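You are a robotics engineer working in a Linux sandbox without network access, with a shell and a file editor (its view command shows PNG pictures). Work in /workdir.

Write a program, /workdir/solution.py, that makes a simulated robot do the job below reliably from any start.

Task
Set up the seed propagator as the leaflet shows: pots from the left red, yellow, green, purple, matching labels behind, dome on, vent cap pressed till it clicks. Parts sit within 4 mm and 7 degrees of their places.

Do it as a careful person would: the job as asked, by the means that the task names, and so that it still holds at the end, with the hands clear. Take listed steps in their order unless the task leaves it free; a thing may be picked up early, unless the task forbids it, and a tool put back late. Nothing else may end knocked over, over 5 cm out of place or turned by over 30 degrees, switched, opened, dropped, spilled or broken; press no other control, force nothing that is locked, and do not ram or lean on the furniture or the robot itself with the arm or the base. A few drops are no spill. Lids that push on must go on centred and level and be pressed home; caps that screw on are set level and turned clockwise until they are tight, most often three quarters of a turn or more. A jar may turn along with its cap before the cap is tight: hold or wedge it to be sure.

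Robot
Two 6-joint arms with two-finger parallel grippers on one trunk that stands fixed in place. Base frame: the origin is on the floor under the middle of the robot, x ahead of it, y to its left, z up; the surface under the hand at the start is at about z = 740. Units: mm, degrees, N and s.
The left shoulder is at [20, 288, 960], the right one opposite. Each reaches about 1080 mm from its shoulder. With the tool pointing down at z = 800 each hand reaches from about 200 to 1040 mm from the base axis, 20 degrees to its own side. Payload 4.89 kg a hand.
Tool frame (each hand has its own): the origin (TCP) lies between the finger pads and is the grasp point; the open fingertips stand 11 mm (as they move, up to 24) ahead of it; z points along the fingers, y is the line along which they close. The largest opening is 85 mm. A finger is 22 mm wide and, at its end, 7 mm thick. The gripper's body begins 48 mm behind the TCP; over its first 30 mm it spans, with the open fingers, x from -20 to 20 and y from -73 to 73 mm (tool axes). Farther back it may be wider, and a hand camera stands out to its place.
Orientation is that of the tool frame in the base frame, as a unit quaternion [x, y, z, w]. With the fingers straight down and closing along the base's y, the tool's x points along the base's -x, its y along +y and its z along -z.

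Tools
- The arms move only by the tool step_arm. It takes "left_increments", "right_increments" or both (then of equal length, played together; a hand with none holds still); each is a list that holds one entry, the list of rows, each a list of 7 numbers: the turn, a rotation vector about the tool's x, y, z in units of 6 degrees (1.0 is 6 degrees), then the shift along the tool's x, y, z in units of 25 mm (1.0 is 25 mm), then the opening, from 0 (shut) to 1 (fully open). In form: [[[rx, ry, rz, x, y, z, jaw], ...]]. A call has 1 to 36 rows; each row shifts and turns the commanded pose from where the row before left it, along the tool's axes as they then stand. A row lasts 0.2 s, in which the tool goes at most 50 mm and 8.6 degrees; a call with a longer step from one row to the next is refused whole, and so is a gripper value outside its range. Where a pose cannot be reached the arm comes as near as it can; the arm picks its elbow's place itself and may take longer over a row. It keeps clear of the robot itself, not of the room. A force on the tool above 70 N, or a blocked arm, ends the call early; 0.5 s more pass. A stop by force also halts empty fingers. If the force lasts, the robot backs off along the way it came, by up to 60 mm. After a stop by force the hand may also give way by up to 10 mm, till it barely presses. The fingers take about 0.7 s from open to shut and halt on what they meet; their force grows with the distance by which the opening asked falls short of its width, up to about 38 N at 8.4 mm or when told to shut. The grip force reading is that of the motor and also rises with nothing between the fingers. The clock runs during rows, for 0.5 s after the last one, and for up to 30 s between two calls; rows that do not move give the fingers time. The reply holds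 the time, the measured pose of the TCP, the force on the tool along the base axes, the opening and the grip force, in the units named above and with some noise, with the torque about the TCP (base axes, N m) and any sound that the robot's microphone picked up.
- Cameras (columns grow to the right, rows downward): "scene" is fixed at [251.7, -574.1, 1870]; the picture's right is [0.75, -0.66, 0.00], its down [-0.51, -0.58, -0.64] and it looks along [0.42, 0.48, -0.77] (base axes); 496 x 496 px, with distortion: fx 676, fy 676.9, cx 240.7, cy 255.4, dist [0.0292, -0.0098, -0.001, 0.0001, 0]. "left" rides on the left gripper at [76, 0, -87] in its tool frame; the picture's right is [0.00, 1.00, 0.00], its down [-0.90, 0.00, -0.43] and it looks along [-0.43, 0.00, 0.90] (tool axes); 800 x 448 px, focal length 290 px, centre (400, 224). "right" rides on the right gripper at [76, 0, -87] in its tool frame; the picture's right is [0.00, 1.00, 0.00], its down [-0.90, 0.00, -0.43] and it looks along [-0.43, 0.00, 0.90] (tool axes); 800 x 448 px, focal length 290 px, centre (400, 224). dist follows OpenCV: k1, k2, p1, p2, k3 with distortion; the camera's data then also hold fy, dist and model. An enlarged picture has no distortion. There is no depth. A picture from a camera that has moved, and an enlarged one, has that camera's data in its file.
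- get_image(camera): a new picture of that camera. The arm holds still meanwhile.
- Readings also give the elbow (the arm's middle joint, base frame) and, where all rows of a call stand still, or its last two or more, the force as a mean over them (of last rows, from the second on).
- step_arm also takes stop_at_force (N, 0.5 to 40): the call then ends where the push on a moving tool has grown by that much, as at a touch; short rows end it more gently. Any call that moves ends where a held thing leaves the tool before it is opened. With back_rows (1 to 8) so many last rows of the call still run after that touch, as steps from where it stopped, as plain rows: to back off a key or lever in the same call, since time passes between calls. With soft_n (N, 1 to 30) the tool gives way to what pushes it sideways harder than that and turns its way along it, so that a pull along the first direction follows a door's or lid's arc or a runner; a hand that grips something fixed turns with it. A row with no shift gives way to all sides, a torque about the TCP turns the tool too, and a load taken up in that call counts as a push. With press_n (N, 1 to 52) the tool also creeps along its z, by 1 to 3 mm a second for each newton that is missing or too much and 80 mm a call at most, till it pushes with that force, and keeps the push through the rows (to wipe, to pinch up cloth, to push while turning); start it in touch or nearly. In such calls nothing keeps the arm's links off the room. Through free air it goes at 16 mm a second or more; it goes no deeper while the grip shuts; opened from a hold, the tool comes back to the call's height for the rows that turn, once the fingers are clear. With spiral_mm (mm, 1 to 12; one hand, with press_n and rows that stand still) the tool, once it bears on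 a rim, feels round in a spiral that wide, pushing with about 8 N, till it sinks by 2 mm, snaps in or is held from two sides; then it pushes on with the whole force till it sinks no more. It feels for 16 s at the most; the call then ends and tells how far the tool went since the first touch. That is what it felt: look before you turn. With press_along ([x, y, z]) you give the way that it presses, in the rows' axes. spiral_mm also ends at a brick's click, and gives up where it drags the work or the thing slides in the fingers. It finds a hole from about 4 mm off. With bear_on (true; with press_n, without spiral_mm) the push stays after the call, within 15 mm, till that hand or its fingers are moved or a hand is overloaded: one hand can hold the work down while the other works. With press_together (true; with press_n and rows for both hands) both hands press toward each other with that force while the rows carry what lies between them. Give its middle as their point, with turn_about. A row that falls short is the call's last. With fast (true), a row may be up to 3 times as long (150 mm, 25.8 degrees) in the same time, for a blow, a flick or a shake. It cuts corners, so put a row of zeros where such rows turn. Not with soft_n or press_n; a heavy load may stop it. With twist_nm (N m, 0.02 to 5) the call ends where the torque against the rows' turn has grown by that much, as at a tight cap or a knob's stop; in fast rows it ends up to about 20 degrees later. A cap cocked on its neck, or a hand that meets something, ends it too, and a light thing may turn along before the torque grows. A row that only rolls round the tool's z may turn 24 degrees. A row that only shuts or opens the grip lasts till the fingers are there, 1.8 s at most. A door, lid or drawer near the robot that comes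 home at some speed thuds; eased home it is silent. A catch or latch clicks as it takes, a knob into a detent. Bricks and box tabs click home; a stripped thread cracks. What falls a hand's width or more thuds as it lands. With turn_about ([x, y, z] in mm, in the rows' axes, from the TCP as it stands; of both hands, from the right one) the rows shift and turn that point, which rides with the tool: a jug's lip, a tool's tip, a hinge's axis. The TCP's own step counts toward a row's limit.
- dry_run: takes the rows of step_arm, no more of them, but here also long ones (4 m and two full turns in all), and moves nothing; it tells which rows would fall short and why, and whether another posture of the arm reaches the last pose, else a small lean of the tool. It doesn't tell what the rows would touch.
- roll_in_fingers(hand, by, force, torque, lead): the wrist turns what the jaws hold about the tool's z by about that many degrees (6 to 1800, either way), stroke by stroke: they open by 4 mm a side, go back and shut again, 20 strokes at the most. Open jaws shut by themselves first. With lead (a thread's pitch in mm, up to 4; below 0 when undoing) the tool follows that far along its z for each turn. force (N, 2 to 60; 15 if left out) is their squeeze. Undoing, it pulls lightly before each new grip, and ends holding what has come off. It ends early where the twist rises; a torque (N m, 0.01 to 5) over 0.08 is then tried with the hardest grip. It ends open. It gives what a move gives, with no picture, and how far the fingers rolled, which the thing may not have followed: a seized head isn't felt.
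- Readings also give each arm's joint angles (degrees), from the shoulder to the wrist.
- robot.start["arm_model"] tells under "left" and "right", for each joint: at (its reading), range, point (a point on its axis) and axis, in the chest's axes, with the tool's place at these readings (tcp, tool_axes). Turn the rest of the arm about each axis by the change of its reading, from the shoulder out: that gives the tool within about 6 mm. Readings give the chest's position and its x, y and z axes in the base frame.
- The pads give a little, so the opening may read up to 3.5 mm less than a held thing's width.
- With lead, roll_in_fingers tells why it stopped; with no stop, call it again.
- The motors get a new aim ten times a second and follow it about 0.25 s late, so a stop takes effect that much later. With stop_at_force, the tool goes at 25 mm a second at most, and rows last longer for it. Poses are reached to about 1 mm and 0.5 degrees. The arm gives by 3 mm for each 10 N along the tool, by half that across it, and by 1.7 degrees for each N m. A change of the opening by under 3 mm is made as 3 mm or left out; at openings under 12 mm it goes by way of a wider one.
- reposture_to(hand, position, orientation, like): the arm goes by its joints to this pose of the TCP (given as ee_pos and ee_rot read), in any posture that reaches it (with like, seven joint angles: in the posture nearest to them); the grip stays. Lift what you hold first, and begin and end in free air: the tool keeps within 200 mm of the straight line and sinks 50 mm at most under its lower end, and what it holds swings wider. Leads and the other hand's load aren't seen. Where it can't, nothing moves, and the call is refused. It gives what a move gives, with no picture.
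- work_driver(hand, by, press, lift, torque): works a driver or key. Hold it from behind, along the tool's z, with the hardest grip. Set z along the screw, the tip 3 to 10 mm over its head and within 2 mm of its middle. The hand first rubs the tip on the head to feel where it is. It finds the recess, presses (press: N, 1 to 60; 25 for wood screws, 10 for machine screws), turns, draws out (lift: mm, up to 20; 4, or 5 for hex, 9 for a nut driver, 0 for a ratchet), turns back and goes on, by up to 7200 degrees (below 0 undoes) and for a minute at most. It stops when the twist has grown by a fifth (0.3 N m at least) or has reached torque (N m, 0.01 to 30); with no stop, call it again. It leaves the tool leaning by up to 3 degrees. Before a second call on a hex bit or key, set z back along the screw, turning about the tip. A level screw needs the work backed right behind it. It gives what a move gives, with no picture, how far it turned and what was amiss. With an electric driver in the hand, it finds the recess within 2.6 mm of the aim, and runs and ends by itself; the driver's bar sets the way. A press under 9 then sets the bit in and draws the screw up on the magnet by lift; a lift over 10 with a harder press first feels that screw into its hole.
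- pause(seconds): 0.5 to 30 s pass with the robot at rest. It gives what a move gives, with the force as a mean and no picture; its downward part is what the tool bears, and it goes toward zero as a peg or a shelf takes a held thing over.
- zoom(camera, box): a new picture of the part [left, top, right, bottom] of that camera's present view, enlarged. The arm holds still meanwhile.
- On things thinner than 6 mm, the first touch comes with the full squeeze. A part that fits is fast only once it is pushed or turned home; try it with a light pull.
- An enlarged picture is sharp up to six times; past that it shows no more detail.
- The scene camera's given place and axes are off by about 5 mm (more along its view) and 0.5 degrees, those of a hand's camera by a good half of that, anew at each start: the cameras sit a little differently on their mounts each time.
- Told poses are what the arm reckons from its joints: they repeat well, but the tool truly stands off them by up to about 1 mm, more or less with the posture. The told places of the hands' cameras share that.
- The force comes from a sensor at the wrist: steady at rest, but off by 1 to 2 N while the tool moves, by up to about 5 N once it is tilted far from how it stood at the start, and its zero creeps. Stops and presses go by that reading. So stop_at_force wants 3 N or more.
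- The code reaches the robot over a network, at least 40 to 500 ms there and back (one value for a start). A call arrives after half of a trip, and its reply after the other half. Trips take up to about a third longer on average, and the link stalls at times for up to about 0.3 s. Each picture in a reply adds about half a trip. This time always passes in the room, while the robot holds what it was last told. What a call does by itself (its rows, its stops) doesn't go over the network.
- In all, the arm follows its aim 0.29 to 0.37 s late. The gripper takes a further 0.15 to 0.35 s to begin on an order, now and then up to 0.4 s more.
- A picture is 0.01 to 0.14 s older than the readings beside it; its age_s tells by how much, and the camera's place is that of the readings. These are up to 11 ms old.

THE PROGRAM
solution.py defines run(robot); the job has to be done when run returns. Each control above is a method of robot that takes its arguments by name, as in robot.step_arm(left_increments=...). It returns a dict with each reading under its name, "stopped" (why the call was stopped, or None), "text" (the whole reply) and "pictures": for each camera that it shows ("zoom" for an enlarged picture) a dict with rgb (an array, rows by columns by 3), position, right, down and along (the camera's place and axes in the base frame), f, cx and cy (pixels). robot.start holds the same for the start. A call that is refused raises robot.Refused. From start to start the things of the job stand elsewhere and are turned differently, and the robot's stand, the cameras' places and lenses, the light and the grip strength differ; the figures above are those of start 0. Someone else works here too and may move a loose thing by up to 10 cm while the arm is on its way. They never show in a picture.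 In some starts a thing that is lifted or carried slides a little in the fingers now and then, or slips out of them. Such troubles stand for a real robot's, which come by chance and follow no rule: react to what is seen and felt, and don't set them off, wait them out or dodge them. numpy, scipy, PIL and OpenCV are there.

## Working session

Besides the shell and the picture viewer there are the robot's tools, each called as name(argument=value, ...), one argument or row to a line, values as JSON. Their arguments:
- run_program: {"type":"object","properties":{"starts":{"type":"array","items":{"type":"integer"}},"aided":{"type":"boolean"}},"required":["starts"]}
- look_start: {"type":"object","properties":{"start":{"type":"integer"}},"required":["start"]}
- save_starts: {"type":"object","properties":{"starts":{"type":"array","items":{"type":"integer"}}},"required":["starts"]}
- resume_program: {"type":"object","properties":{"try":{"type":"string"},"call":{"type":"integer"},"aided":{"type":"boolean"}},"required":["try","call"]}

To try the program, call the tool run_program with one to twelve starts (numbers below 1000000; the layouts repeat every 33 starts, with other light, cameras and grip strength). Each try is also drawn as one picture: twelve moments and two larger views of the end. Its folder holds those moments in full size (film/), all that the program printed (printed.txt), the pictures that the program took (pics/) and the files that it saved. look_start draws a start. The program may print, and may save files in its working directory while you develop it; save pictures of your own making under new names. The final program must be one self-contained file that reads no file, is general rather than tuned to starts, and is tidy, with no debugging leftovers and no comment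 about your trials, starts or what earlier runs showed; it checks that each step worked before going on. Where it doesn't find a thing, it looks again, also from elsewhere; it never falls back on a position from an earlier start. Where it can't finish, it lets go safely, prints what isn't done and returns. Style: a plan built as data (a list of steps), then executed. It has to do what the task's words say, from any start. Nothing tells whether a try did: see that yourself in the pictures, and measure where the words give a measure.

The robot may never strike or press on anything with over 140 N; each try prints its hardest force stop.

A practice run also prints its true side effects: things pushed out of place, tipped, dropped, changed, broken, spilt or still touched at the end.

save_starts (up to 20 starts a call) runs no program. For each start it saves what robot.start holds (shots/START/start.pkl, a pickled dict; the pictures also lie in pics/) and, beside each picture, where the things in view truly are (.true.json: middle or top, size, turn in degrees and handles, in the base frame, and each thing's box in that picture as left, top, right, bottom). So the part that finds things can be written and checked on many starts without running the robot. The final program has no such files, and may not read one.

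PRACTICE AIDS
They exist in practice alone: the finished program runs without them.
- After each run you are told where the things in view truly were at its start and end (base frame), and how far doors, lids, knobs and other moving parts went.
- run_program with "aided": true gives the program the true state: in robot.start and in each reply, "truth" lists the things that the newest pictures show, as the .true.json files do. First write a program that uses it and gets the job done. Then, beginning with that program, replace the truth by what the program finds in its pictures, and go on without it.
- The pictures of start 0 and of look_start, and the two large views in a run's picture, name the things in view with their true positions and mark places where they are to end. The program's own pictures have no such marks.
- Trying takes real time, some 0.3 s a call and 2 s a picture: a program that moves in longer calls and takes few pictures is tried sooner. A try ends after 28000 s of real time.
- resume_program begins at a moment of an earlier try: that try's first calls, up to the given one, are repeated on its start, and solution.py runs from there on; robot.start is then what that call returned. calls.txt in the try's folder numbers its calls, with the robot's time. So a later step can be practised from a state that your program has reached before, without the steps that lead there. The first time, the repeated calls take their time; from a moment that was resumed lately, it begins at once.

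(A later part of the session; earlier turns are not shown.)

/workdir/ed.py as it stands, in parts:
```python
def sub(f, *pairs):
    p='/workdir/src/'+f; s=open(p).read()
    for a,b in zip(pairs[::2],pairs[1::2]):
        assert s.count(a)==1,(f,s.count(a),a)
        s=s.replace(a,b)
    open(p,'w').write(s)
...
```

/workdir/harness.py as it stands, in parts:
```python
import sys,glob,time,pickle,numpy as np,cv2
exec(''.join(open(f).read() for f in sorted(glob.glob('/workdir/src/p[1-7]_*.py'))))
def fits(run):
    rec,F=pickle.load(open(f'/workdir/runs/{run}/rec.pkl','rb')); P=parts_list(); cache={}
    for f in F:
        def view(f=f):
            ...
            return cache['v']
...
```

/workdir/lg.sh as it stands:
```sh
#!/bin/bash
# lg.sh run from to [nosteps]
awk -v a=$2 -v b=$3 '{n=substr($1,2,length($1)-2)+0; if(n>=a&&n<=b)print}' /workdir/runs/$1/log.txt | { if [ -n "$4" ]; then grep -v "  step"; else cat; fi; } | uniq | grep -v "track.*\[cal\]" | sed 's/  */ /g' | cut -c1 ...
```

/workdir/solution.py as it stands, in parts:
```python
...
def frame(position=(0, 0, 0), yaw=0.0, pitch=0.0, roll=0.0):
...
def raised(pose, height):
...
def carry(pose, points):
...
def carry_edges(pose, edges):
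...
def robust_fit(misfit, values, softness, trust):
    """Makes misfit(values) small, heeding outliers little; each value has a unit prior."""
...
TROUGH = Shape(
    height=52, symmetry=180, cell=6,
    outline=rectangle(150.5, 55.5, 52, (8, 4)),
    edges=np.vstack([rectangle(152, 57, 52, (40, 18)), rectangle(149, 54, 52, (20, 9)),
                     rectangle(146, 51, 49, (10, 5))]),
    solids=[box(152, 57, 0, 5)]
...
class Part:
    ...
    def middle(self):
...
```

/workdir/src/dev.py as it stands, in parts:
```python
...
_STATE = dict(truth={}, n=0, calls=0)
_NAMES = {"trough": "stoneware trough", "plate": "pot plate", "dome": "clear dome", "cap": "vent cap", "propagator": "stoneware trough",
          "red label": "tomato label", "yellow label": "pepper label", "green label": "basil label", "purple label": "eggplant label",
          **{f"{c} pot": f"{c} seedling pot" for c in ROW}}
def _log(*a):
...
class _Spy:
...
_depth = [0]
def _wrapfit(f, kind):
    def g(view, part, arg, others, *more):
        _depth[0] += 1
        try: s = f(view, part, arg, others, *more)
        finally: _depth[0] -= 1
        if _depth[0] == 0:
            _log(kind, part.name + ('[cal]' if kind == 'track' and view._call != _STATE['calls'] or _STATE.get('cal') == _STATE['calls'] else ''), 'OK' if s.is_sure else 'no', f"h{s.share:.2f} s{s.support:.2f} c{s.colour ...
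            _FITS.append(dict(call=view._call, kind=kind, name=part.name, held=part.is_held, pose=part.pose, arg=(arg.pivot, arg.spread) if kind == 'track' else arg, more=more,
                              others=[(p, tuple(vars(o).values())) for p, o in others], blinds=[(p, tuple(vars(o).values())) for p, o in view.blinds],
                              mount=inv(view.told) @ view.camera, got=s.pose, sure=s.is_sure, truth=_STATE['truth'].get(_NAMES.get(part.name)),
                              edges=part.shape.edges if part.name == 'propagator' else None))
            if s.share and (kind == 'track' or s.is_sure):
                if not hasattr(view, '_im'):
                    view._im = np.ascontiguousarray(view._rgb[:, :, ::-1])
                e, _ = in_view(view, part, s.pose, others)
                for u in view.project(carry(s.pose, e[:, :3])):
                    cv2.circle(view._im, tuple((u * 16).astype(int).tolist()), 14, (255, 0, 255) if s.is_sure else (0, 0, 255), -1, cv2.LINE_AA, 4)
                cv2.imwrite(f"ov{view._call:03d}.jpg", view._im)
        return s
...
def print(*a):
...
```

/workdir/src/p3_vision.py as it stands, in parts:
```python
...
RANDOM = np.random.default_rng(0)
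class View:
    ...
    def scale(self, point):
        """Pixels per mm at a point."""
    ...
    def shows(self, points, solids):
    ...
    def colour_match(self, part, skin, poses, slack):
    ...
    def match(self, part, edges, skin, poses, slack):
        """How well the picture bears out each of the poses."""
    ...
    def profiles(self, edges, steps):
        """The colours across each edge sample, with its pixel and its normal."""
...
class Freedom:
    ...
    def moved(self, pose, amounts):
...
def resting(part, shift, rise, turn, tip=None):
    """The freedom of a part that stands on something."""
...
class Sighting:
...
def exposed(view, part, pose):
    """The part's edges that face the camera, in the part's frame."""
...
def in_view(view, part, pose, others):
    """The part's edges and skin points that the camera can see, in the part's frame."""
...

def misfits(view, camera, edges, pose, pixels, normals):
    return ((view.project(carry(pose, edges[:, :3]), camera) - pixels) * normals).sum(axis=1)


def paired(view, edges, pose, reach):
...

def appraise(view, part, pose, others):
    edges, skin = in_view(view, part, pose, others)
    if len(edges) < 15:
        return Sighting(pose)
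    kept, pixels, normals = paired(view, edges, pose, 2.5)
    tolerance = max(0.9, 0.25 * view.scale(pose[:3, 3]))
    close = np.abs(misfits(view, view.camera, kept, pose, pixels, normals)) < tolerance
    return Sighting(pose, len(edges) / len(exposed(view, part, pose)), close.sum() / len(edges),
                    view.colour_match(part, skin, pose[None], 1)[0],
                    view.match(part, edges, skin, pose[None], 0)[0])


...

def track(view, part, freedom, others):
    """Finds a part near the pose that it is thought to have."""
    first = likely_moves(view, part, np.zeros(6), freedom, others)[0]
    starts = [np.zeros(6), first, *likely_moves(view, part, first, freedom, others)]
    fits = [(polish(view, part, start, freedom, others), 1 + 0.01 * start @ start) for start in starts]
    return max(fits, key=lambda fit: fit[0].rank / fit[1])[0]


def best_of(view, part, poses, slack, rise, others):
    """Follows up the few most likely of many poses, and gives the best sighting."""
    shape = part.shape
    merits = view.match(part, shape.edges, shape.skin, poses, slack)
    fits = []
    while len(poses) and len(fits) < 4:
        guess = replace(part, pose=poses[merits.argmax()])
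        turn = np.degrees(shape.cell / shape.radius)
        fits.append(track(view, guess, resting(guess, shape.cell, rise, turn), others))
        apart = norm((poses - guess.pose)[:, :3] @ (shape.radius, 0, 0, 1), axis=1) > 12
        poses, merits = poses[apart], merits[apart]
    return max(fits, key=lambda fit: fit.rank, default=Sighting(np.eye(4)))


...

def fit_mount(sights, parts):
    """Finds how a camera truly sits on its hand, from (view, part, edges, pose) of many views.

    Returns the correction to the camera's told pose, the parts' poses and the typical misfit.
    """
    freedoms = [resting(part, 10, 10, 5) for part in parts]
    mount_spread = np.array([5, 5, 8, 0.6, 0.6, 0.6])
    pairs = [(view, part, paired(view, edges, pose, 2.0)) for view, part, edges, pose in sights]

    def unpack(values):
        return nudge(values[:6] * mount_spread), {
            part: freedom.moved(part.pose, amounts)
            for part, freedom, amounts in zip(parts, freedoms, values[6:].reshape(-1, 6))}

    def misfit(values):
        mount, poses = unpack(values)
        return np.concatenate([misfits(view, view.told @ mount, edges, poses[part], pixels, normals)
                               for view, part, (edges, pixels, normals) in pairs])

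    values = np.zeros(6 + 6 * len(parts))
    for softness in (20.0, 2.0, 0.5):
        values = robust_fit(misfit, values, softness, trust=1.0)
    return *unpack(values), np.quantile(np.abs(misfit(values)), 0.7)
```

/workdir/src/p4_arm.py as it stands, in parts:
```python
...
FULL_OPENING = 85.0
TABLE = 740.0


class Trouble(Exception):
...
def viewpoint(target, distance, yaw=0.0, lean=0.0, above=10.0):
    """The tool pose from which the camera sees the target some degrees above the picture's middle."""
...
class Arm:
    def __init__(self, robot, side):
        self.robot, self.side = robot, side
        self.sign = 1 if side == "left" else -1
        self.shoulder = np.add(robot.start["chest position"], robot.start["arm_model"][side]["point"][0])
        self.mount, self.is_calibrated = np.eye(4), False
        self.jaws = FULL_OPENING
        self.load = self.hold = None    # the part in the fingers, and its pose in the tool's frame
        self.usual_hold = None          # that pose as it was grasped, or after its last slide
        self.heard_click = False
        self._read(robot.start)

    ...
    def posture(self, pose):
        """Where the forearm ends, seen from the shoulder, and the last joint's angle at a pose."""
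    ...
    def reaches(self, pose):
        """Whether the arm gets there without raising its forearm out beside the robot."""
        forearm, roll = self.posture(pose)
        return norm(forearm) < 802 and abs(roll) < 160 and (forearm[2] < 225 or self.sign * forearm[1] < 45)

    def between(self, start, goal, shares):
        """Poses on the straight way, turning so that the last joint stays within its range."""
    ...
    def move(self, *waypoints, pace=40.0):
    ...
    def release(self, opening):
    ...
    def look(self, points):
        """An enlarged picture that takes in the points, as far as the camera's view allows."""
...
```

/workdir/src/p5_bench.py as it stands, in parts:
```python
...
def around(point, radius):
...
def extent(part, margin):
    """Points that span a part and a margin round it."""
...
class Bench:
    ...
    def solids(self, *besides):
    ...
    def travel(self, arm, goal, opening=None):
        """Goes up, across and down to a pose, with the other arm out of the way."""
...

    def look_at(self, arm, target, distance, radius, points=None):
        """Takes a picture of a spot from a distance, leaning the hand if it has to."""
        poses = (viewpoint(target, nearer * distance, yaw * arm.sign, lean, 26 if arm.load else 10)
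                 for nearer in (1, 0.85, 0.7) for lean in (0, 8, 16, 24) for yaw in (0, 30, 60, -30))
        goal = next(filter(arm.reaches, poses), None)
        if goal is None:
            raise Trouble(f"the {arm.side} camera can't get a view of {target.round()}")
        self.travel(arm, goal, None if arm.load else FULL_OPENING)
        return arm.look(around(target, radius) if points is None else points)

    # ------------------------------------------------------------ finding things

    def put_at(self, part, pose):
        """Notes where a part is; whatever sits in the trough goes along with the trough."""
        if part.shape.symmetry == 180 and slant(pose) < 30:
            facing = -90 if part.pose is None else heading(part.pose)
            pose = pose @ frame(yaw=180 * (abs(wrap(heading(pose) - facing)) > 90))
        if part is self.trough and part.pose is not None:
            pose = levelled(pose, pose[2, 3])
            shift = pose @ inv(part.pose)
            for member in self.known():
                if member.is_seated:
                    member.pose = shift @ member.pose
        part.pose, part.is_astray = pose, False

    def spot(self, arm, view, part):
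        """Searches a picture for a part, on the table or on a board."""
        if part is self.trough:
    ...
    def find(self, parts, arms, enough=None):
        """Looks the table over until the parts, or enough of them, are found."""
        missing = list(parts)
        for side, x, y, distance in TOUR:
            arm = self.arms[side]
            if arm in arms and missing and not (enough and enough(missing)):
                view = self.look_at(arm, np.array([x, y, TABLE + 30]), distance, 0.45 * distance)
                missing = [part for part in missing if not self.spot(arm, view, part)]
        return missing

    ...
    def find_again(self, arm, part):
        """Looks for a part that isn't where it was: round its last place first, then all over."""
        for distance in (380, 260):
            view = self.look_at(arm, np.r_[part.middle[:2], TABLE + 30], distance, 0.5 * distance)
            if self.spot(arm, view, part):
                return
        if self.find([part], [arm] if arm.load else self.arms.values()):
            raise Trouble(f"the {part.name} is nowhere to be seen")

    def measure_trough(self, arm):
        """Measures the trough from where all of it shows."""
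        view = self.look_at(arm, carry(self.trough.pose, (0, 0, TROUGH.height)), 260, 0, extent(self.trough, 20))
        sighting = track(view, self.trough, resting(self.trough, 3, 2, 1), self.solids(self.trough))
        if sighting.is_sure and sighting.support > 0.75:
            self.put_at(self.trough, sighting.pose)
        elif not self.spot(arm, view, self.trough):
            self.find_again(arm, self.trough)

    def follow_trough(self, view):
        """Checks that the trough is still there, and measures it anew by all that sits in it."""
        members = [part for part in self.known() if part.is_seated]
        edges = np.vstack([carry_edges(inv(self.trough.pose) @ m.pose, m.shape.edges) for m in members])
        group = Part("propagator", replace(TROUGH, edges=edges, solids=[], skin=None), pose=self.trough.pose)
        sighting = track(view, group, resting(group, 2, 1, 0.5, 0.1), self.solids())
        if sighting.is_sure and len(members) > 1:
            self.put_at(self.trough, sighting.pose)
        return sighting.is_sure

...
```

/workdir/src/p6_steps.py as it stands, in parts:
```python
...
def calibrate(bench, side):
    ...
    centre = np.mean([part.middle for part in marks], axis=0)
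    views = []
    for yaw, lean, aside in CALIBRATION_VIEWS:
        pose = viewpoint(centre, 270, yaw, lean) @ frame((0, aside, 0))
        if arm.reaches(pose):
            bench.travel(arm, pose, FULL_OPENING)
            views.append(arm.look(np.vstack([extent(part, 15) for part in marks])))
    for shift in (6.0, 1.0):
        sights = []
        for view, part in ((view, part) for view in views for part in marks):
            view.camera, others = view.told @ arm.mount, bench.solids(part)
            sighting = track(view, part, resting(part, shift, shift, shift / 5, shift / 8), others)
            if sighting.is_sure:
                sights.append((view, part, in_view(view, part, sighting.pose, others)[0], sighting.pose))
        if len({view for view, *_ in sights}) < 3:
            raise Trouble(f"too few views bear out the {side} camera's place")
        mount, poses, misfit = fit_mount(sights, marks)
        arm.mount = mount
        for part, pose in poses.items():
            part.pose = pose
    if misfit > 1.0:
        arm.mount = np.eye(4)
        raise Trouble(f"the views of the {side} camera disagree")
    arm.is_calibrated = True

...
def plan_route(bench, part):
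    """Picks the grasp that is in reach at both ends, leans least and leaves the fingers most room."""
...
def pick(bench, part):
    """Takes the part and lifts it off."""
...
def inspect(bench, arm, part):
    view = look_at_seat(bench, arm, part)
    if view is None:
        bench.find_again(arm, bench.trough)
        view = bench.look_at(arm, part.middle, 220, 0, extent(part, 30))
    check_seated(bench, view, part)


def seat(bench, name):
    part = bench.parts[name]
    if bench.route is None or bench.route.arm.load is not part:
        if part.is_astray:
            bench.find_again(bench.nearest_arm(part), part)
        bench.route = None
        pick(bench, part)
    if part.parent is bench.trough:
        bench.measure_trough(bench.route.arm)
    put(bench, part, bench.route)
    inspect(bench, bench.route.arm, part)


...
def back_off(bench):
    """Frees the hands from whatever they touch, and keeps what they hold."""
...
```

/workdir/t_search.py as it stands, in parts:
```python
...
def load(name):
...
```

```bash
cd /workdir && echo == 3; ./lg.sh 017_start3 40 65 | cut -c1-160; echo == 11;  ./lg.sh 017_start11 44 52 | cut -c1-200; echo == 6; ./lg.sh 017_start6 129 136 | cut -c1-200; grep -h MOVED runs/017*/log.txt | head
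```

```text
== 3
[40] step left 6 [815.5, 375.2, 800.8] F [0.3, 0.7, -1.0] w 9.9 t 120.4 
[41] step left 5 [815.8, 374.7, 825.1] F [-0.1, 0.5, -0.8] w 9.9 t 122.4 
[42] step left 15 [879.0, 140.1, 965.3] F [0.4, 0.4, -0.5] w 9.9 t 126.2 
[43] track trough OK h0.64 s0.92 c1.00 m0.76 [796.7 141.3 742.4] -90.2 t0.1 ERR [-5.3 1.3 2.4] -0.2 tilt 0.1/0
[44] step left 8 [797.2, 141.6, 851.7] F [-0.5, 0.5, -0.4] w 9.9 t 129.0 
[45] track plate OK h0.77 s0.85 c1.00 m0.68 [796.1 140.7 813.9] -90.2 t2.7 ERR [-1.1 -0.1 -0.1] -0.2 tilt 2.7/3
[45] track plate OK h0.77 s0.85 c1.00 m0.68 [796.1 140.7 813.7] -90.2 t2.9 ERR [-1. -0.2 -0.3] -0.2 tilt 2.9/3
[46] track propagator OK h0.35 s0.96 c1.00 m0.66 [800.3 142.1 742.3] -90.1 t0.0 ERR [-1.7 2.1 2.3] -0.1 tilt 0.0/0
[47] step left 5 [795.8, 142.2, 838.3] F [-0.3, 0.4, -0.5] w 9.9 t 131.7 
[48] track plate OK h0.77 s0.88 c1.00 m0.70 [796.5 141.8 800.4] -90.2 t0.2 ERR [-1.5 -0.3 -0.6] -0.2 tilt 0.2/0
[48] track plate OK h0.77 s0.88 c1.00 m0.70 [796.5 141.8 800.2] -90.2 t0.2 ERR [-1.4 -0.3 -0.8] -0.2 tilt 0.2/0
[49] track propagator OK h0.37 s0.92 c1.00 m0.69 [800. 141.5 742.5] -90.2 t0.0 ERR [-2. 1.5 2.5] -0.2 tilt 0.0/0
[50] step left 13 {'stop_at_force': 6.0} [796.7, 141.5, 828.4] F [2.8, 0.6, 0.5] w 9.9 t 135.1 stopped in row 9 (left hand): TOUCH 
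[50] PRINT gap first plate 10.1
[51] step left 15 {'stop_at_force': 13} [797.7, 141.4, 827.3] F [3.8, 0.0, 1.2] w 9.9 t 138.1 stopped in row 12 (left hand): TOUCH 
[51] PRINT gap plate 9.0
[51] PRINT Trying to set the plate into the trough: the plate stuck 9 mm above its seat.
[52] step left 6 [795.5, 141.3, 846.7] F [0.1, 0.4, -1.0] w 9.9 t 140.0 
[53] step left 8 [874.9, 141.8, 967.3] F [0.0, 0.5, -0.5] w 9.9 t 142.4 
[54] track trough OK h0.50 s0.81 c0.85 m0.53 [798.2 139.4 739.6] -90.2 t0.0 ERR [-3.8 -0.6 -0.4] -0.2 tilt 0.0/0
[55] step left 8 [798.3, 140.2, 855.4] F [0.4, 0.5, -0.5] w 9.9 t 145.2 
[56] track plate OK h0.77 s0.84 c1.00 m0.68 [798.4 139.9 817.4] -89.9 t0.9 ERR [-1.3 -0.1 -0.6] 0.1 tilt 0.9/1
[56] track plate OK h0.77 s0.85 c1.00 m0.68 [798.4 139.9 817.2] -89.9 t1.0 ERR [-1.3 -0.1 -0.8] 0.1 tilt 1.0/1
[57] track propagator OK h0.35 s0.78 c1.00 m0.79 [803.5 139.4 739.4] -90.1 t0.0 ERR [ 1.5 -0.6 -0.6] -0.1 tilt 0.0/0
[58] step left 5 [797.7, 139.8, 835.3] F [0.6, 1.0, -0.8] w 9.9 t 147.9 
[59] track plate OK h0.77 s0.86 c1.00 m0.73 [798.5 139.4 797.3] -90.4 t0.4 ERR [-1.6 -0.7 -0.7] -0.4 tilt 0.4/0
[59] track plate OK h0.77 s0.86 c1.00 m0.73 [798.6 139.4 797.1] -90.4 t0.3 ERR [-1.5 -0.6 -0.9] -0.4 tilt 0.3/0
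[60] track propagator OK h0.45 s0.92 c1.00 m0.77 [800.2 136.9 741.1] -90.2 t0.0 ERR [-1.8 -3. 1.1] -0.2 tilt 0.0/0
[61] step left 13 {'stop_at_force': 6.0} [798.7, 139.6, 825.9] F [2.1, 0.0, 0.3] w 9.9 t 151.2 stopped in row 9 (left hand): TOUCH 
[61] PRINT gap first plate 10.3
[62] step left 15 {'stop_at_force': 13} [798.6, 139.5, 815.3] F [6.6, 1.5, 4.3] w 9.9 t 154.9 
[62] PRINT gap plate -0.3
[63] step left 1 [798.6, 139.5, 815.2] F [0.1, -0.1, 0.2] w 16.1 t 157.1 
[64] step left 9 [796.3, 139.4, 863.0] F [0.0, 0.5, -0.2] w 16.1 t 159.7 
[65] track propagator OK h0.73 s0.99 c1.00 m0.66 [800.6 139.3 739.4] -90.1 t0.0 ERR [-1.4 -0.7 -0.6] -0.1 tilt 0.0/0
[65] track plate OK h0.90 s0.87 c1.00 m0.74 [799.7 139.1 777.5] -90.1 t0.0 ERR [-1.3 -0.9 -0.5] -0.1 tilt 0.0/0
[65] track plate OK h0.90 s0.87 c1.00 m0.74 [799.7 139.1 777.5] -90.1 t0.2 ERR [-1.3 -0.9 -0.5] -0.1 tilt 0.2/0
[65] PRINT seat plate [ 0.3 1.5 37.9] 0.1 False
[65] route red pot left lean 10 yaw -30 turn 170
== 11
[44] track plate OK h0.74 s0.91 c1.00 m0.82 [818.5 376.7 752.2] 0.0 t0.0 ERR [1.5 0.7 0.2] 0.0 tilt 0.0/0
[45] step left 1 [818.8, 376.2, 784.6] F [-0.6, -0.7, 0.5] w 9.9 t 132.5 
[46] step left 6 [818.9, 376.1, 802.3] F [-0.1, -0.4, -1.0] w 9.9 t 134.5 
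[47] step left 5 [818.4, 376.1, 826.1] F [-0.3, 0.1, -1.3] w 9.9 t 136.8 
[48] step left 16 [839.6, 299.4, 871.1] F [-0.8, -0.6, 0.4] w 0.0 t 138.6 stopped in row 6 (left hand): the held thing left the tool; the commanded pose is now the measured one 
[48] PRINT Trying to set the plate into the trough: the plate slipped out of the fingers.
[49] step left 1 [839.7, 299.4, 870.8] F [-0.7, 0.1, -0.1] w 6.0 t 140.4 
[50] step left 12 [814.3, 299.9, 1049.3] F [-0.6, 0.2, -0.7] w 85.3 t 143.7 
[51] search plate no h0.99 s0.40 c1.00 m0.41 [830.8 346.1 751.7] -12.7 t1.8 ERR [ 1.4 -1.7 -19.3] -0.7 tilt 1.8/25
[51] search plate no h1.00 s0.44 c1.00 m0.38 [835.6 347.6 740.4] -12.1 t0.7 ERR [ 6.4 -0.3 -30.6] -0.1 tilt 0.7/25
[52] step left 6 [846.0, 298.7, 933.9] F [0.0, -0.3, 0.4] w 85.3 t 149.9 
== 6
[129] track purple pot OK h1.00 s0.99 c0.63 m0.70 [ 705.6 -162.6 751.9] -0.0 t0.2 ERR [0.5 0.4 0.4] 0.0 tilt 0.2/0
[130] step right 1 [705.7, -161.9, 808.9] F [0.2, 0.4, 0.5] w 51.2 t 310.8 
[131] step right 6 [705.4, -162.0, 826.2] F [0.4, 0.5, -0.8] w 51.2 t 312.8 
[132] step right 5 [705.1, -162.1, 858.4] F [0.6, -0.2, -0.1] w 40.5 t 314.8 stopped in row 5 (right hand): the held thing left the tool; the commanded pose is now the measured one 
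[132] PRINT Trying to set the purple pot in: the purple pot slipped out of the fingers.
[133] step right 1 [705.1, -162.1, 858.5] F [0.4, 0.3, 0.1] w 46.5 t 315.9 
[134] step right 8 [679.6, -162.7, 1049.3] F [0.4, 0.8, -0.2] w 85.2 t 318.4 
[135] search purple pot OK h1.00 s0.68 c0.78 m0.74 [ 703. -147.3 751.7] 0.0 t0.0 ERR [0. 0.7 0.2] 0.0 tilt 0.0/0
[135] search purple pot OK h1.00 s0.65 c0.83 m0.84 [ 705.6 -147.1 740. ] 0.0 t0.0 ERR [ 2.6 0.9 -11.5] 0.0 tilt 0.0/0
[135] route purple pot right lean 0 yaw 10 turn 130
[136] step right 8 [703.9, -147.0, 846.8] F [0.4, 0.3, 0.1] w 64.5 t 325.2 
[224] MOVED clear dome [817.0, 504.0, 798.0] [790.0, 451.0, 798.0] yaw 0.0 -1.0 tilt 0
```

View /workdir/runs/017_start10/film.png

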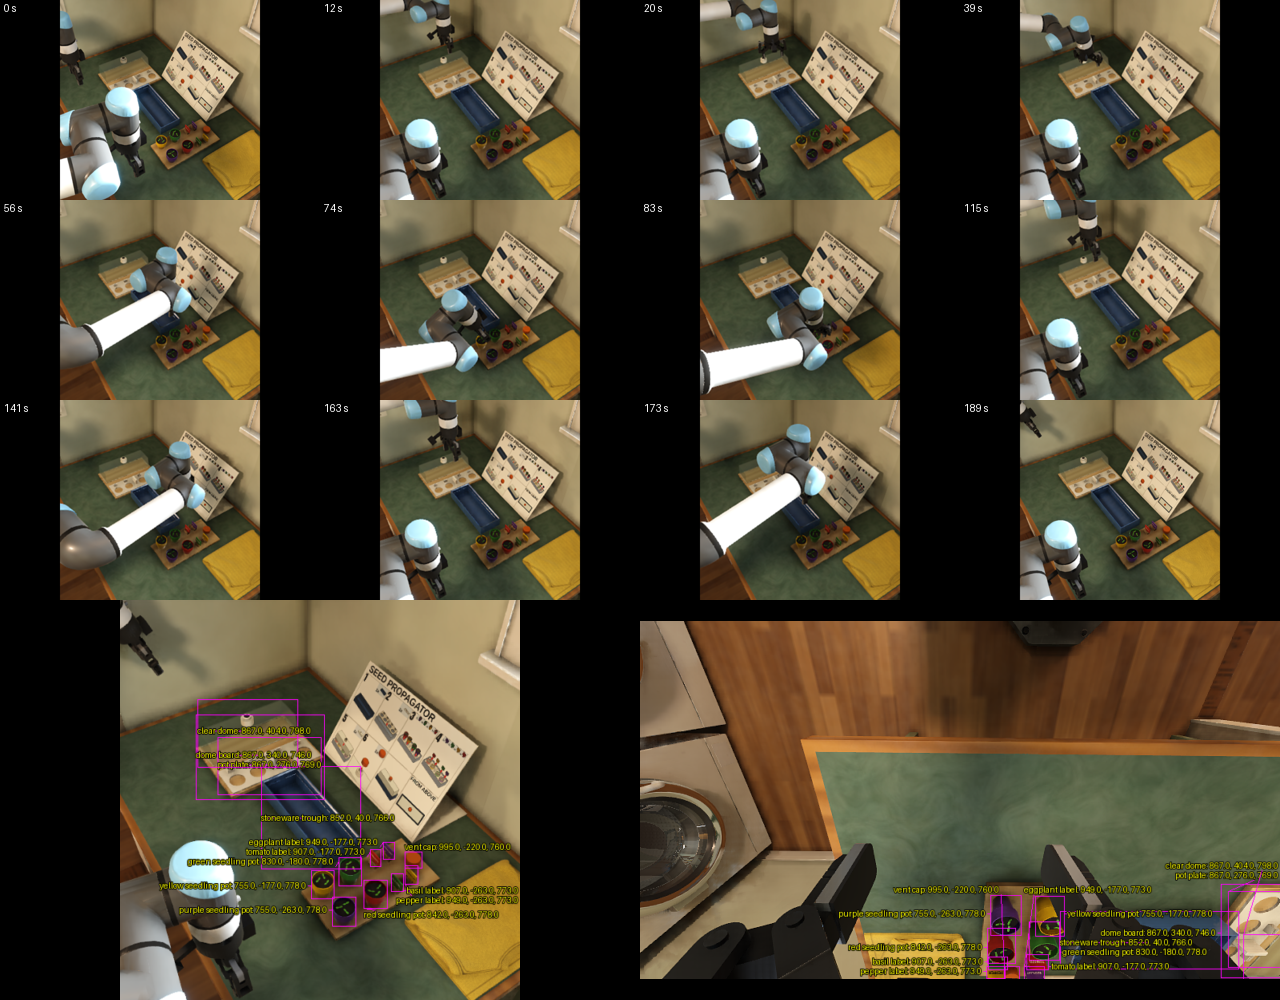

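```bash
cd /workdir && grep -l "blocked" runs/*/log.txt runs/*/printed.txt runs/*/calls.txt 2>/dev/null | tr '\n' ' '; echo; grep -h "blocked" runs/00*/log.txt runs/01[0-6]*/log.txt 2>/dev/null | grep step | cut -c1-200 | head; python3 - <<'EOF'
import pickle,glob,json,collections
import numpy as np
R=collections.defaultdict(list)
for i in range(33):
    names={}
    for f in glob.glob(f'/workdir/shots/{i}/pics/*.true.json'):
        d=json.load(open(f))
        for t in (d if isinstance(d,list) else d.get('things',d)): names[t['name']]=t
    for n,t in names.items():
        if not any(k in n for k in ('pot','label','cap','dome','trough')) : R[n].append((i,t.get('centre') or t.get('top'),t.get('size')))
for n,v in R.items(): print(n,len(v),v[:2])
EOF
```

```text
runs/012_start32/log.txt runs/017_start10/log.txt runs/017_start13/log.txt runs/017_start7/log.txt runs/012_start32/printed.txt runs/017_start10/printed.txt runs/017_start13/printed.txt runs/017_start7/printed.txt 
[46]   step left 12  [720.6, 555.4, 1080.3] F [-0.1, 0.2, -0.7] w 85.1 t 149.9 stopped in row 11 (left hand): the arm was blocked (forearm on something outside); the commanded pose is now the measured
[57]   step left 12  [718.1, 555.6, 1080.2] F [-0.3, 0.7, -0.7] w 85.1 t 195.8 stopped in row 11 (left hand): the arm was blocked (forearm on something outside); the commanded pose is now the measured
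[68]   step left 12  [719.0, 554.3, 1079.5] F [0.4, 0.3, -0.5] w 85.1 t 241.5 stopped in row 11 (left hand): the arm was blocked (forearm on something outside); the commanded pose is now the measured 
[79]   step left 12  [719.6, 555.3, 1078.6] F [0.5, 0.7, -0.4] w 85.1 t 286.1 stopped in row 11 (left hand): the arm was blocked (forearm on something outside); the commanded pose is now the measured 
[90]   step left 12  [719.8, 554.8, 1078.9] F [0.9, 0.8, 0.0] w 85.1 t 332.2 stopped in row 11 (left hand): the arm was blocked (forearm on something outside); the commanded pose is now the measured o
[101]   step left 12  [720.2, 554.7, 1077.8] F [0.6, 0.8, -0.4] w 85.1 t 378.2 stopped in row 11 (left hand): the arm was blocked (forearm on something outside); the commanded pose is now the measured
seedling board 27 [(1, [814.0, -168.0, 753.0], [150.0, 305.0, 26.0]), (2, [817.0, -20.0, 753.0], [150.0, 305.0, 26.0])]
yellow t-shirt 8 [(1, [987.0, -385.0, 746.0], None), (4, [987.0, -335.0, 746.0], None)]
propagator leaflet 1 [(12, [1093.0, 137.0, 873.0], [420.0, 193.0, 265.0])]
```

```bash
cd /workdir && cat > t_wall.py <<'EOF'
import pickle,glob,numpy as np,sys
from scipy.spatial.transform import Rotation as R
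def links(model,chest,angles):
    J=model; pts=np.array(J['point'],float); ax=np.array(J['axis'],float); at=np.array(J['at'],float)
    T=np.eye(4); out=[]
    for p,a,q0,q in zip(pts,ax,at,angles):
        out.append((T[:3,:3]@p+T[:3,3]+chest,T[:3,:3]@a))
        M=np.eye(4); M[:3,:3]=R.from_rotvec(a*np.radians(q-q0)).as_matrix(); M[:3,3]=p-M[:3,:3]@p
        T=T@M
    return out
if __name__=='__main__':
  np.set_printoptions(precision=0,suppress=True,linewidth=200)
  for run,tr in (('012_start32',(802,140)),('017_start7',(852,40)),('017_start10',(852,40)),('017_start13',(802,40))):
    rec=pickle.load(open(f'runs/{run}/rec.pkl','rb')); rec=rec[0] if isinstance(rec,tuple) else rec
    st=rec[0][2]
    if run=='012_start32': print(st['arm_model']['left'])
    for n,kw,r in rec[1:]:
        if 'blocked' in (r.get('stopped') or ''):
            L=links(st['arm_model']['left'],np.array(st['chest position']),r['left_joint angles'])
            off=np.array([802-tr[0],140-tr[1],0])
            print(run,np.array(r['left_joint angles']),'elbow',np.array(r['left_elbow'])+off,[p+off for p,a in L[2:]],np.array(r['left_ee_pos'])+off); break
EOF
python3 t_wall.py
```

```text
{'at': [4.1, 7.14, 0.0, 91.23, 98.34, 89.98, 4.14], 'range': [[-170.0, 170.0], [-95.0, 112.0], [0.0, 0.0], [2.0, 164.0], [-66.0, 273.0], [-170.0, 170.0], [-175.0, 175.0]], 'point': [[60.0, 420.0, 0.0], [50.1, 282.4, 0.0], [50.1, 282.4, 0.0], [112.2, 409.2, 421.7], [499.0, 381.5, 364.7], [489.9, 254.8, 364.7], [589.6, 247.7, 264.6]], 'axis': [[0.0, 0.0, -1.0], [0.0715, 0.9974, 0.0], [0.0, 0.0, 0.0], [0.0715, 0.9974, 0.0], [-0.0715, -0.9974, 0.0], [0.9974, -0.0715, -0.0004], [0.0004, 0.0004, 1.0]], 'slides': [False, False, False, False, False, False, False], 'tcp': [589.6, 247.6, 122.6], 'tool_axes': [[-1.0, -0.0008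, 0.0004], [-0.0008, 1.0, -0.0004], [-0.0004, -0.0004, -1.0]]}
012_start32 [-23.  24.   0.  70.  94.  90. -23.] elbow [ 220.  480. 1349.] [array([114., 293., 960.]), array([ 220.,  481., 1349.]), array([ 580.,  634., 1323.]), array([ 629.,  517., 1323.]), array([ 721.,  556., 1222.])] [ 721.  555. 1080.]
017_start7 [-30.  10.   0. 108. 136.  80. -29.] elbow [  80.  552. 1378.] [array([ 80., 401., 960.]), array([  79.,  552., 1378.]), array([ 377.,  726., 1192.]), array([ 441.,  616., 1192.]), array([ 559.,  664., 1129.])] [608. 663. 995.]
017_start10 [-30.  10.   0. 108. 137.  79. -29.] elbow [  80.  553. 1378.] [array([ 79., 401., 960.]), array([  81.,  553., 1378.]), array([ 379.,  725., 1192.]), array([ 443.,  615., 1192.]), array([ 561.,  662., 1130.])] [612. 661. 997.]
017_start13 [-28.   8.   0. 109. 134.  81. -27.] elbow [ 118.  543. 1381.] [array([125., 398., 960.]), array([ 117.,  543., 1381.]), array([ 424.,  705., 1198.]), array([ 484.,  593., 1198.]), array([ 600.,  637., 1132.])] [646. 638. 998.]
```

```bash
cd /workdir && cat > /tmp/e2.py <<'EOF'
import sys; sys.path.insert(0,'/workdir')
from ed import *
between('p3_vision.py','def appraise(','def best_of(','''def sights(views, part, pose, others):
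    """Each view that shows enough of the part, with the edges and skin points that it shows."""
    found = [(view, *in_view(view, part, pose, others)) for view in views]
    return [sight for sight in found if len(sight[1]) >= 15]


def appraise(views, part, pose, others):
    marks = []
    for view, edges, skin in sights(views, part, pose, others):
        errors = misfits(view, view.camera, pose, *paired(view, edges, pose, 2.5))
        tolerance = max(0.9, 0.25 * view.scale(pose[:3, 3]))
        marks.append((len(edges) / len(exposed(view, part, pose)), (np.abs(errors) < tolerance).sum() / len(edges),
                      view.colour_match(part, skin, pose[None], 1)[0], view.match(part, edges, skin, pose[None], 0)[0]))
    if not marks:
        return Sighting(pose)
    shares, rest = np.array(marks)[:, 0], np.array(marks)[:, 1:]
    return Sighting(pose, shares.sum() / len(views), *np.average(rest, axis=0, weights=shares))


def pair_up(seen, pose, reach):
    return [(view, paired(view, edges, pose, reach)) for view, edges, _ in seen]


def all_misfits(pairs, pose):
    return np.concatenate([misfits(view, view.camera, pose, *pair) for view, pair in pairs])


def polish(views, part, amounts, freedom, others):
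    """Fits the part's edges to the pictures', to a fraction of a pixel."""
    for reach in (3.5, 2.5, 2.0):
        pose = freedom.moved(part.pose, amounts)
        pairs = pair_up(sights(views, part, pose, others), pose, reach)
        if not pairs:
            break
        amounts = robust_fit(lambda trial: all_misfits(pairs, freedom.moved(part.pose, trial)), amounts,
                             softness=reach / 4, trust=100 / (len(all_misfits(pairs, pose)) + 100))
    return appraise(views, part, freedom.moved(part.pose, amounts), others)


def likely_moves(views, part, centre, freedom, others):
    """Lets many random poses slide onto the pictures' edges, and gives the best few."""
    pose = freedom.moved(part.pose, centre)
    seen = sights(views, part, pose, others)
    if not seen:
        return [centre]
    pairs = [(view, (edges, *view.profiles(carry_edges(pose, edges), np.zeros(1))[1:])) for view, edges, _ in seen]
    slopes = 10 * np.array([all_misfits(pairs, freedom.moved(part.pose, centre + step)) for step in 0.1 * np.eye(6)])
    reach = int(min(3 * norm(slopes, axis=0).max() + 6, 90))
    profile = np.vstack([view.profiles(carry_edges(pose, edges), np.arange(-reach, reach + 1.0))[0]
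                         for view, edges, _ in seen])
    contrast = (np.gradient(np.log(profile + 16), axis=1) ** 2).mean(axis=2)
    peaks = (contrast >= np.roll(contrast, 1, axis=1)) & (contrast >= np.roll(contrast, -1, axis=1))
    strength = peaks * contrast / (contrast + 0.025 ** 2)
    give = inv(0.6 * slopes @ slopes.T + 4 * np.eye(6))
    trials = np.vstack([centre, RANDOM.normal(size=(500, 6))])
    for blur in (4, 3, 2, 1.5, 1.2):
        pull = blur ** 2 * np.gradient(np.log(gaussian_filter1d(strength, blur, axis=1) + 0.04 / blur), axis=1)
        for _ in range(4):
            index = np.clip(np.rint((trials - centre) @ slopes).astype(int) + reach, 0, 2 * reach)
            trials += (pull[np.arange(len(pull)), index] @ slopes.T - 4 * trials) @ give
    poses = freedom.moved(part.pose, trials)
    merits = np.mean([view.match(part, edges, skin, poses, 0) for view, edges, skin in seen], axis=0)
    merits -= 0.002 * (trials ** 2).sum(axis=1)
    best = []
    for _ in range(2):
        best.append(trials[merits.argmax()])
        merits[np.abs((trials - best[-1]) @ slopes).mean(axis=1) < 1] = -np.inf
    return best


def track(views, part, freedom, others):
    """Finds a part near the pose that it is thought to have."""
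    first = likely_moves(views, part, np.zeros(6), freedom, others)[0]
    starts = [np.zeros(6), first, *likely_moves(views, part, first, freedom, others)]
    fits = [(polish(views, part, start, freedom, others), 1 + 0.01 * start @ start) for start in starts]
    return max(fits, key=lambda fit: fit[0].rank / fit[1])[0]


''')
sub('p3_vision.py','def misfits(view, camera, edges, pose, pixels, normals):','def misfits(view, camera, pose, edges, pixels, normals):',
'fits.append(track(view, guess','fits.append(track([view], guess',
'''        return np.concatenate([misfits(view, view.told @ mount, edges, poses[part], pixels, normals)
                               for view, part, (edges, pixels, normals) in pairs])''',
'''        return np.concatenate([misfits(view, view.told @ mount, poses[part], *pair) for view, part, pair in pairs])''',
'def fit_mount(sights, parts):','def fit_mount(seen, parts):',
'for view, part, edges, pose in sights]','for view, part, edges, pose in seen]')
import re
for f in ('p5_bench.py','p6_steps.py'):
    p='/workdir/src/'+f; s=open(p).read(); s=s.replace('track(view, ','track([view], '); open(p,'w').write(s)
sub('p6_steps.py','        sights = []','        seen = []','sights.append(','seen.append(','*_ in sights}','*_ in seen}','fit_mount(sights, marks)','fit_mount(seen, marks)')
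sub('p4_arm.py',
'''        self.jaws = FULL_OPENING
        self.load =''','''        self.leeway = ELBOW_ROOM        # how far outside of the shoulder there is known to be room, low down
        self.jaws = FULL_OPENING
        self.load =''',
'''        """Whether the arm gets there without raising its forearm out beside the robot."""
        forearm, roll = self.posture(pose)
        return norm(forearm) < 802 and abs(roll) < 160 and (forearm[2] < 225 or self.sign * forearm[1] < 45)
''','''        """Whether the arm gets there without swinging its forearm out to where a wall may be."""
        forearm, roll = self.posture(pose)
        leeway = self.leeway if forearm[2] < 225 else ELBOW_ROOM
        return norm(forearm) < 802 and abs(roll) < 160 and self.sign * forearm[1] < leeway
''',
'''TABLE = 740.0
''','''TABLE = 740.0
ELBOW_ROOM = 45.0    # how far a forearm may always go outside of its shoulder
''')
sub('p5_bench.py',
'''        part.pose, part.is_astray = pose, False
''','''        part.pose, part.is_astray = pose, False
        for arm in self.arms.values():
            arm.leeway = max(arm.leeway, arm.sign * (part.middle - arm.shoulder)[1] + 120)
''')
between('p5_bench.py','    def look_at(','    # ------------------------------------------------------------ finding','''    def vantage(self, arm, target, distance, aside=0.0):
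        """A pose in reach from which the camera sees a spot, leaning the hand if it has to; or None."""
        poses = (viewpoint(target, nearer * distance, yaw * arm.sign, lean, 26 if arm.load else 10)
                 @ frame((0, nearer * aside, 0))
                 for nearer in (1, 0.85, 0.7) for lean in (0, 8, 16, 24, 32) for yaw in (0, 30, 60, -30, 90))
        return next(filter(arm.reaches, poses), None)

    def look_round(self, arm, target, distance, points, asides=(0,)):
        """Takes pictures of the points round a spot, from those places beside it that are in reach."""
        views = []
        for aside in asides:
            goal = self.vantage(arm, target, distance, aside)
            if goal is not None:
                self.travel(arm, goal, None if arm.load else FULL_OPENING)
                views.append(arm.look(points))
        return views

''')
sub('p5_bench.py',
'''                view = self.look_at(arm, np.array([x, y, TABLE + 30]), distance, 0.45 * distance)
                missing = [part for part in missing if not self.spot(arm, view, part)]
''','''                target = np.array([x, y, TABLE + 30])
                for view in self.look_round(arm, target, distance, around(target, 0.45 * distance)):
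                    missing = [part for part in missing if not self.spot(arm, view, part)]
''',
'''            view = self.look_at(arm, np.r_[part.middle[:2], TABLE + 30], distance, 0.5 * distance)
            if self.spot(arm, view, part):
                return
''','''            target = np.r_[part.middle[:2], TABLE + 30]
            if any(self.spot(arm, view, part) for view in self.look_round(arm, target, distance, around(target, distance / 2))):
                return
''')
between('p5_bench.py','    def measure_trough','    def follow_trough','''    def measure_trough(self, arm):
        """Measures the empty trough from both ends."""
        for _ in range(3):
            rim = carry(self.trough.pose, (0, 0, TROUGH.height))
            views = self.look_round(arm, rim, 280, extent(self.trough, 20), (70, -70))
            sighting = track(views, self.trough, resting(self.trough, 3, 0.7, 1), self.solids(self.trough))
            if sighting.is_sure and sighting.support > 0.7:
                return self.put_at(self.trough, sighting.pose)
            self.find_again(arm, self.trough)

''')
sub('p6_steps.py',
'''        view = bench.look_at(arm, part.middle, 220, 0, extent(part, 30))
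''','''        view = bench.look_round(arm, part.middle, 220, extent(part, 30))[0]
''',
'''        bench.route = None
        pick(bench, part)
    if part.parent is bench.trough:
        bench.measure_trough(bench.route.arm)
''','''        bench.route = None
        if part.parent is bench.trough:
            bench.measure_trough(plan_route(bench, part).arm)
        pick(bench, part)
    elif part.parent is bench.trough:
        bench.measure_trough(bench.route.arm)
''')
sub('dev.py',
'''    def g(view, part, arg, others, *more):
        _depth[0] += 1
        try: s = f(view, part, arg, others, *more)
        finally: _depth[0] -= 1
        if _depth[0] == 0:
''','''    def g(views, part, arg, others, *more):
        _depth[0] += 1
        try: s = f(views, part, arg, others, *more)
        finally: _depth[0] -= 1
        views = views if isinstance(views, list) else [views]
        if _depth[0] == 0 and views:
            view = views[-1]
''',
'''            _FITS.append(dict(call=view._call, kind''','''            _FITS.append(dict(call=view._call, calls=[v._call for v in views], allblinds=[[(p, tuple(vars(o).values())) for p, o in v.blinds] for v in views], kind''',
'''            if s.share and (kind == 'track' or s.is_sure):
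''','''            for view in views if s.share and (kind != 'search' or s.is_sure) else []:
''')
EOF
python3 /tmp/e2.py && cat > src/exp.py <<'EOF'


# ======== experiment: drop things and photograph them
def _drops(bench):
    rng = np.random.default_rng(int(bench.trough.pose[0, 3] * 1000) % 100000)
    for name in ["red label", "green label", "cap", "yellow label", "purple label", "green pot", "yellow pot", "red pot", "plate", "dome"]:
        part = bench.parts[name]
        try:
            pick(bench, part)
            arm = bench.route.arm
            small = part.shape.radius < 50
            lift = rng.uniform(25, 60) if small else rng.uniform(45, 60)
            arm.move(raised(arm.pose, lift))
            toward = (bench.trough.middle - part.middle) * (1, 1, 0); toward /= norm(toward)
            d = rng.uniform(0, 50) if lift > 40 else 0
            if not small: d = rng.uniform(50, 110) if name == 'plate' else rng.uniform(120, 230)
            tilt = rng.uniform(0, 15) if 'label' in name or not small else rng.uniform(25, 50)
            goal = frame(toward * d) @ arm.pose @ frame(pitch=tilt * rng.choice([-1, 1]))
            if not arm.reaches(goal): goal = frame(toward * d) @ arm.pose @ frame(pitch=tilt)
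            if not arm.reaches(goal): goal = frame(toward * d) @ arm.pose @ frame(pitch=-tilt)
            if name == 'dome': goal = raised(goal, 20)
            arm.move(goal, pace=20)
            arm.release(min(part.shape.grip.width + 35, 85))
            part.is_astray = True
            arm.move(raised(arm.pose, 30))
            target = np.r_[part.middle[:2], TABLE + 25]
            views = bench.look_round(arm, target, 260 if small else 320, around(target, 130 if small else 220), (120, 0, -120))
            t = _STATE['truth'].get(_NAMES[name])
            _log('DROP', name, t and (t['centre'], t.get('yaw'), t.get('tilt')))
            _FITS.append(dict(kind='drop', name=name, pose=part.pose, calls=[v._call for v in views], call=views[-1]._call, allblinds=[[(p, tuple(vars(o).values())) for p, o in v.blinds] for v in views],
                              others=[(p, tuple(vars(o).values())) for p, o in bench.solids(part)], mount=arm.mount, truth=t, target=target))
        except Trouble as e:
            print(name, e); back_off(bench)
PLAN = PLAN[:3] + [("drop", _drops)]
ATTEMPTS = 1
EOF
cat > build.sh <<'EOF'
#!/bin/bash
cd /workdir
if [ "$1" = final ]; then cat src/p[1-7]*_*.py > solution.py; else cat src/p[1-7]*_*.py src/dev.py ${1:+src/$1.py} > solution.py; fi
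python3 -c "import solution" && wc -l solution.py
EOF
./build.sh exp; python3 -m pyflakes solution.py 2>/dev/null | head; cat t_route.py
```

```text
1483 solution.py
from harness import *
import json
N={"trough": "stoneware trough", "plate": "pot plate", "dome": "clear dome", "cap": "vent cap",
   "red label": "tomato label", "yellow label": "pepper label", "green label": "basil label", "purple label": "eggplant label",**{f"{c} pot": f"{c} seedling pot" for c in ROW}}
def truth(i):
    T={}
    for f in glob.glob(f'/workdir/shots/{i%33}/pics/*.true.json'):
        for t in json.load(open(f))['things']: T[t['name']]=t
    return T
class R:
    Refused=KeyError
    def __init__(s,i): s.start=pickle.load(open(f'/workdir/shots/{i}/start.pkl','rb'))
def bench_of(i):
    b=Bench(R(i)); T=truth(i)
    for n,p in b.parts.items():
        t=T[N[n]]; c=np.array(t['centre'],float); c[2]=740 if n=='trough' else 752
        b.put_at(p,frame(c,t['yaw']))
    return b
if __name__=='__main__':
  for i in map(int,sys.argv[1:]):
    try: b=bench_of(i)
    except KeyError as e: print(i,'no truth',e); continue
    out=[]
    for step in PLAN:
        if step[1] is not seat: continue
        p=b.parts[step[2]]
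        try:
            r=plan_route(b,p); t=p.pose@r.grasp; t2=p.place@frame(yaw=r.turn)@r.grasp; s=b.solids(p)
            rooms=[clearance(carry(q,hand_surface(p.shape.grip.width+k)),s) for q,k in ((t,PICK_PLAY),(t2,PUT_PLAY))]
            out.append(f"{r.arm.side[0].upper()}{180-slant(t):.0f}"+(f"({min(rooms):.0f})" if min(rooms)<4 else ''))
        except Trouble: out.append('FAIL')
        if p.shape.stand is not None: b.stands.append((p.pose,p.shape.stand))
        p.pose=p.place; p.is_seated=True
    print(i,b.trough.pose[:2,3],' '.join(out),flush=True)
```

```bash
cd /workdir && (python3 t_route.py 0 2 4 7 9 14 16 17 & python3 t_route.py 19 22 23 25 26 27 28 30; wait) 2>&1 | cut -c1-150
```

```text
0 [886.  82.] L0 L25 L0 R10 R5(3) L20 R35 R20 R15 L5 R20
19 [802. 140.] L0 R25 L0 L0 R0(3) L15 R30 R10 R5 L0 R15
2 [802. 240.] L0 L0(3) L0 L0 L0(3) L0 L20 L10 L10 L0 L25
22 [883.  86.] L0 L25 L0 L5 R5(3) L20 R40 R20 R10 L5 R20
23 [802.  90.] L0 R25 L0 R0 R0(3) L20 R20 R5 R0 L0 R10
4 [802. 140.] L0 R25 L0 L0 R0(3) L15 R30 R10 R5 L0 R15
7 [852.  40.] L0 R25 L5 R0 R0(3) R35 R20 R10 R10 L0 R15
25 [852.  90.] L0 R25 L0 R5 R0(3) L35 R30 R15 R10 L0 R20
9 [802. 140.] L0 R25 L0 L0 R0(3) L15 R30 R10 R5 L0 R15
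26 [802. 140.] L0 R25 L0 L0 R0(3) L15 R30 R10 R5 L0 R15
14 [802. 140.] L0 R25 L0 L0 R0(3) L15 R30 R10 R5 L0 R15
27 [802. 140.] L0 R25 L0 L0 R0(3) L15 R30 R10 R5 L0 R15
16 [802. 190.] L0 L0(3) L0 L0 R0(3) L5 L30 L20 R10 L0 R20
28 [802. 190.] L0 L5(3) L0 L0 R0(3) L5 L30 L20 R10 L0 R20
30 [852.  90.] L0 R25 L0 R5 R0(3) L35 R30 R15 R10 L0 R20
17 [802. 140.] L0 R25 L0 L0 L0(3) L15 R30 R10 R5 L0 R15
```

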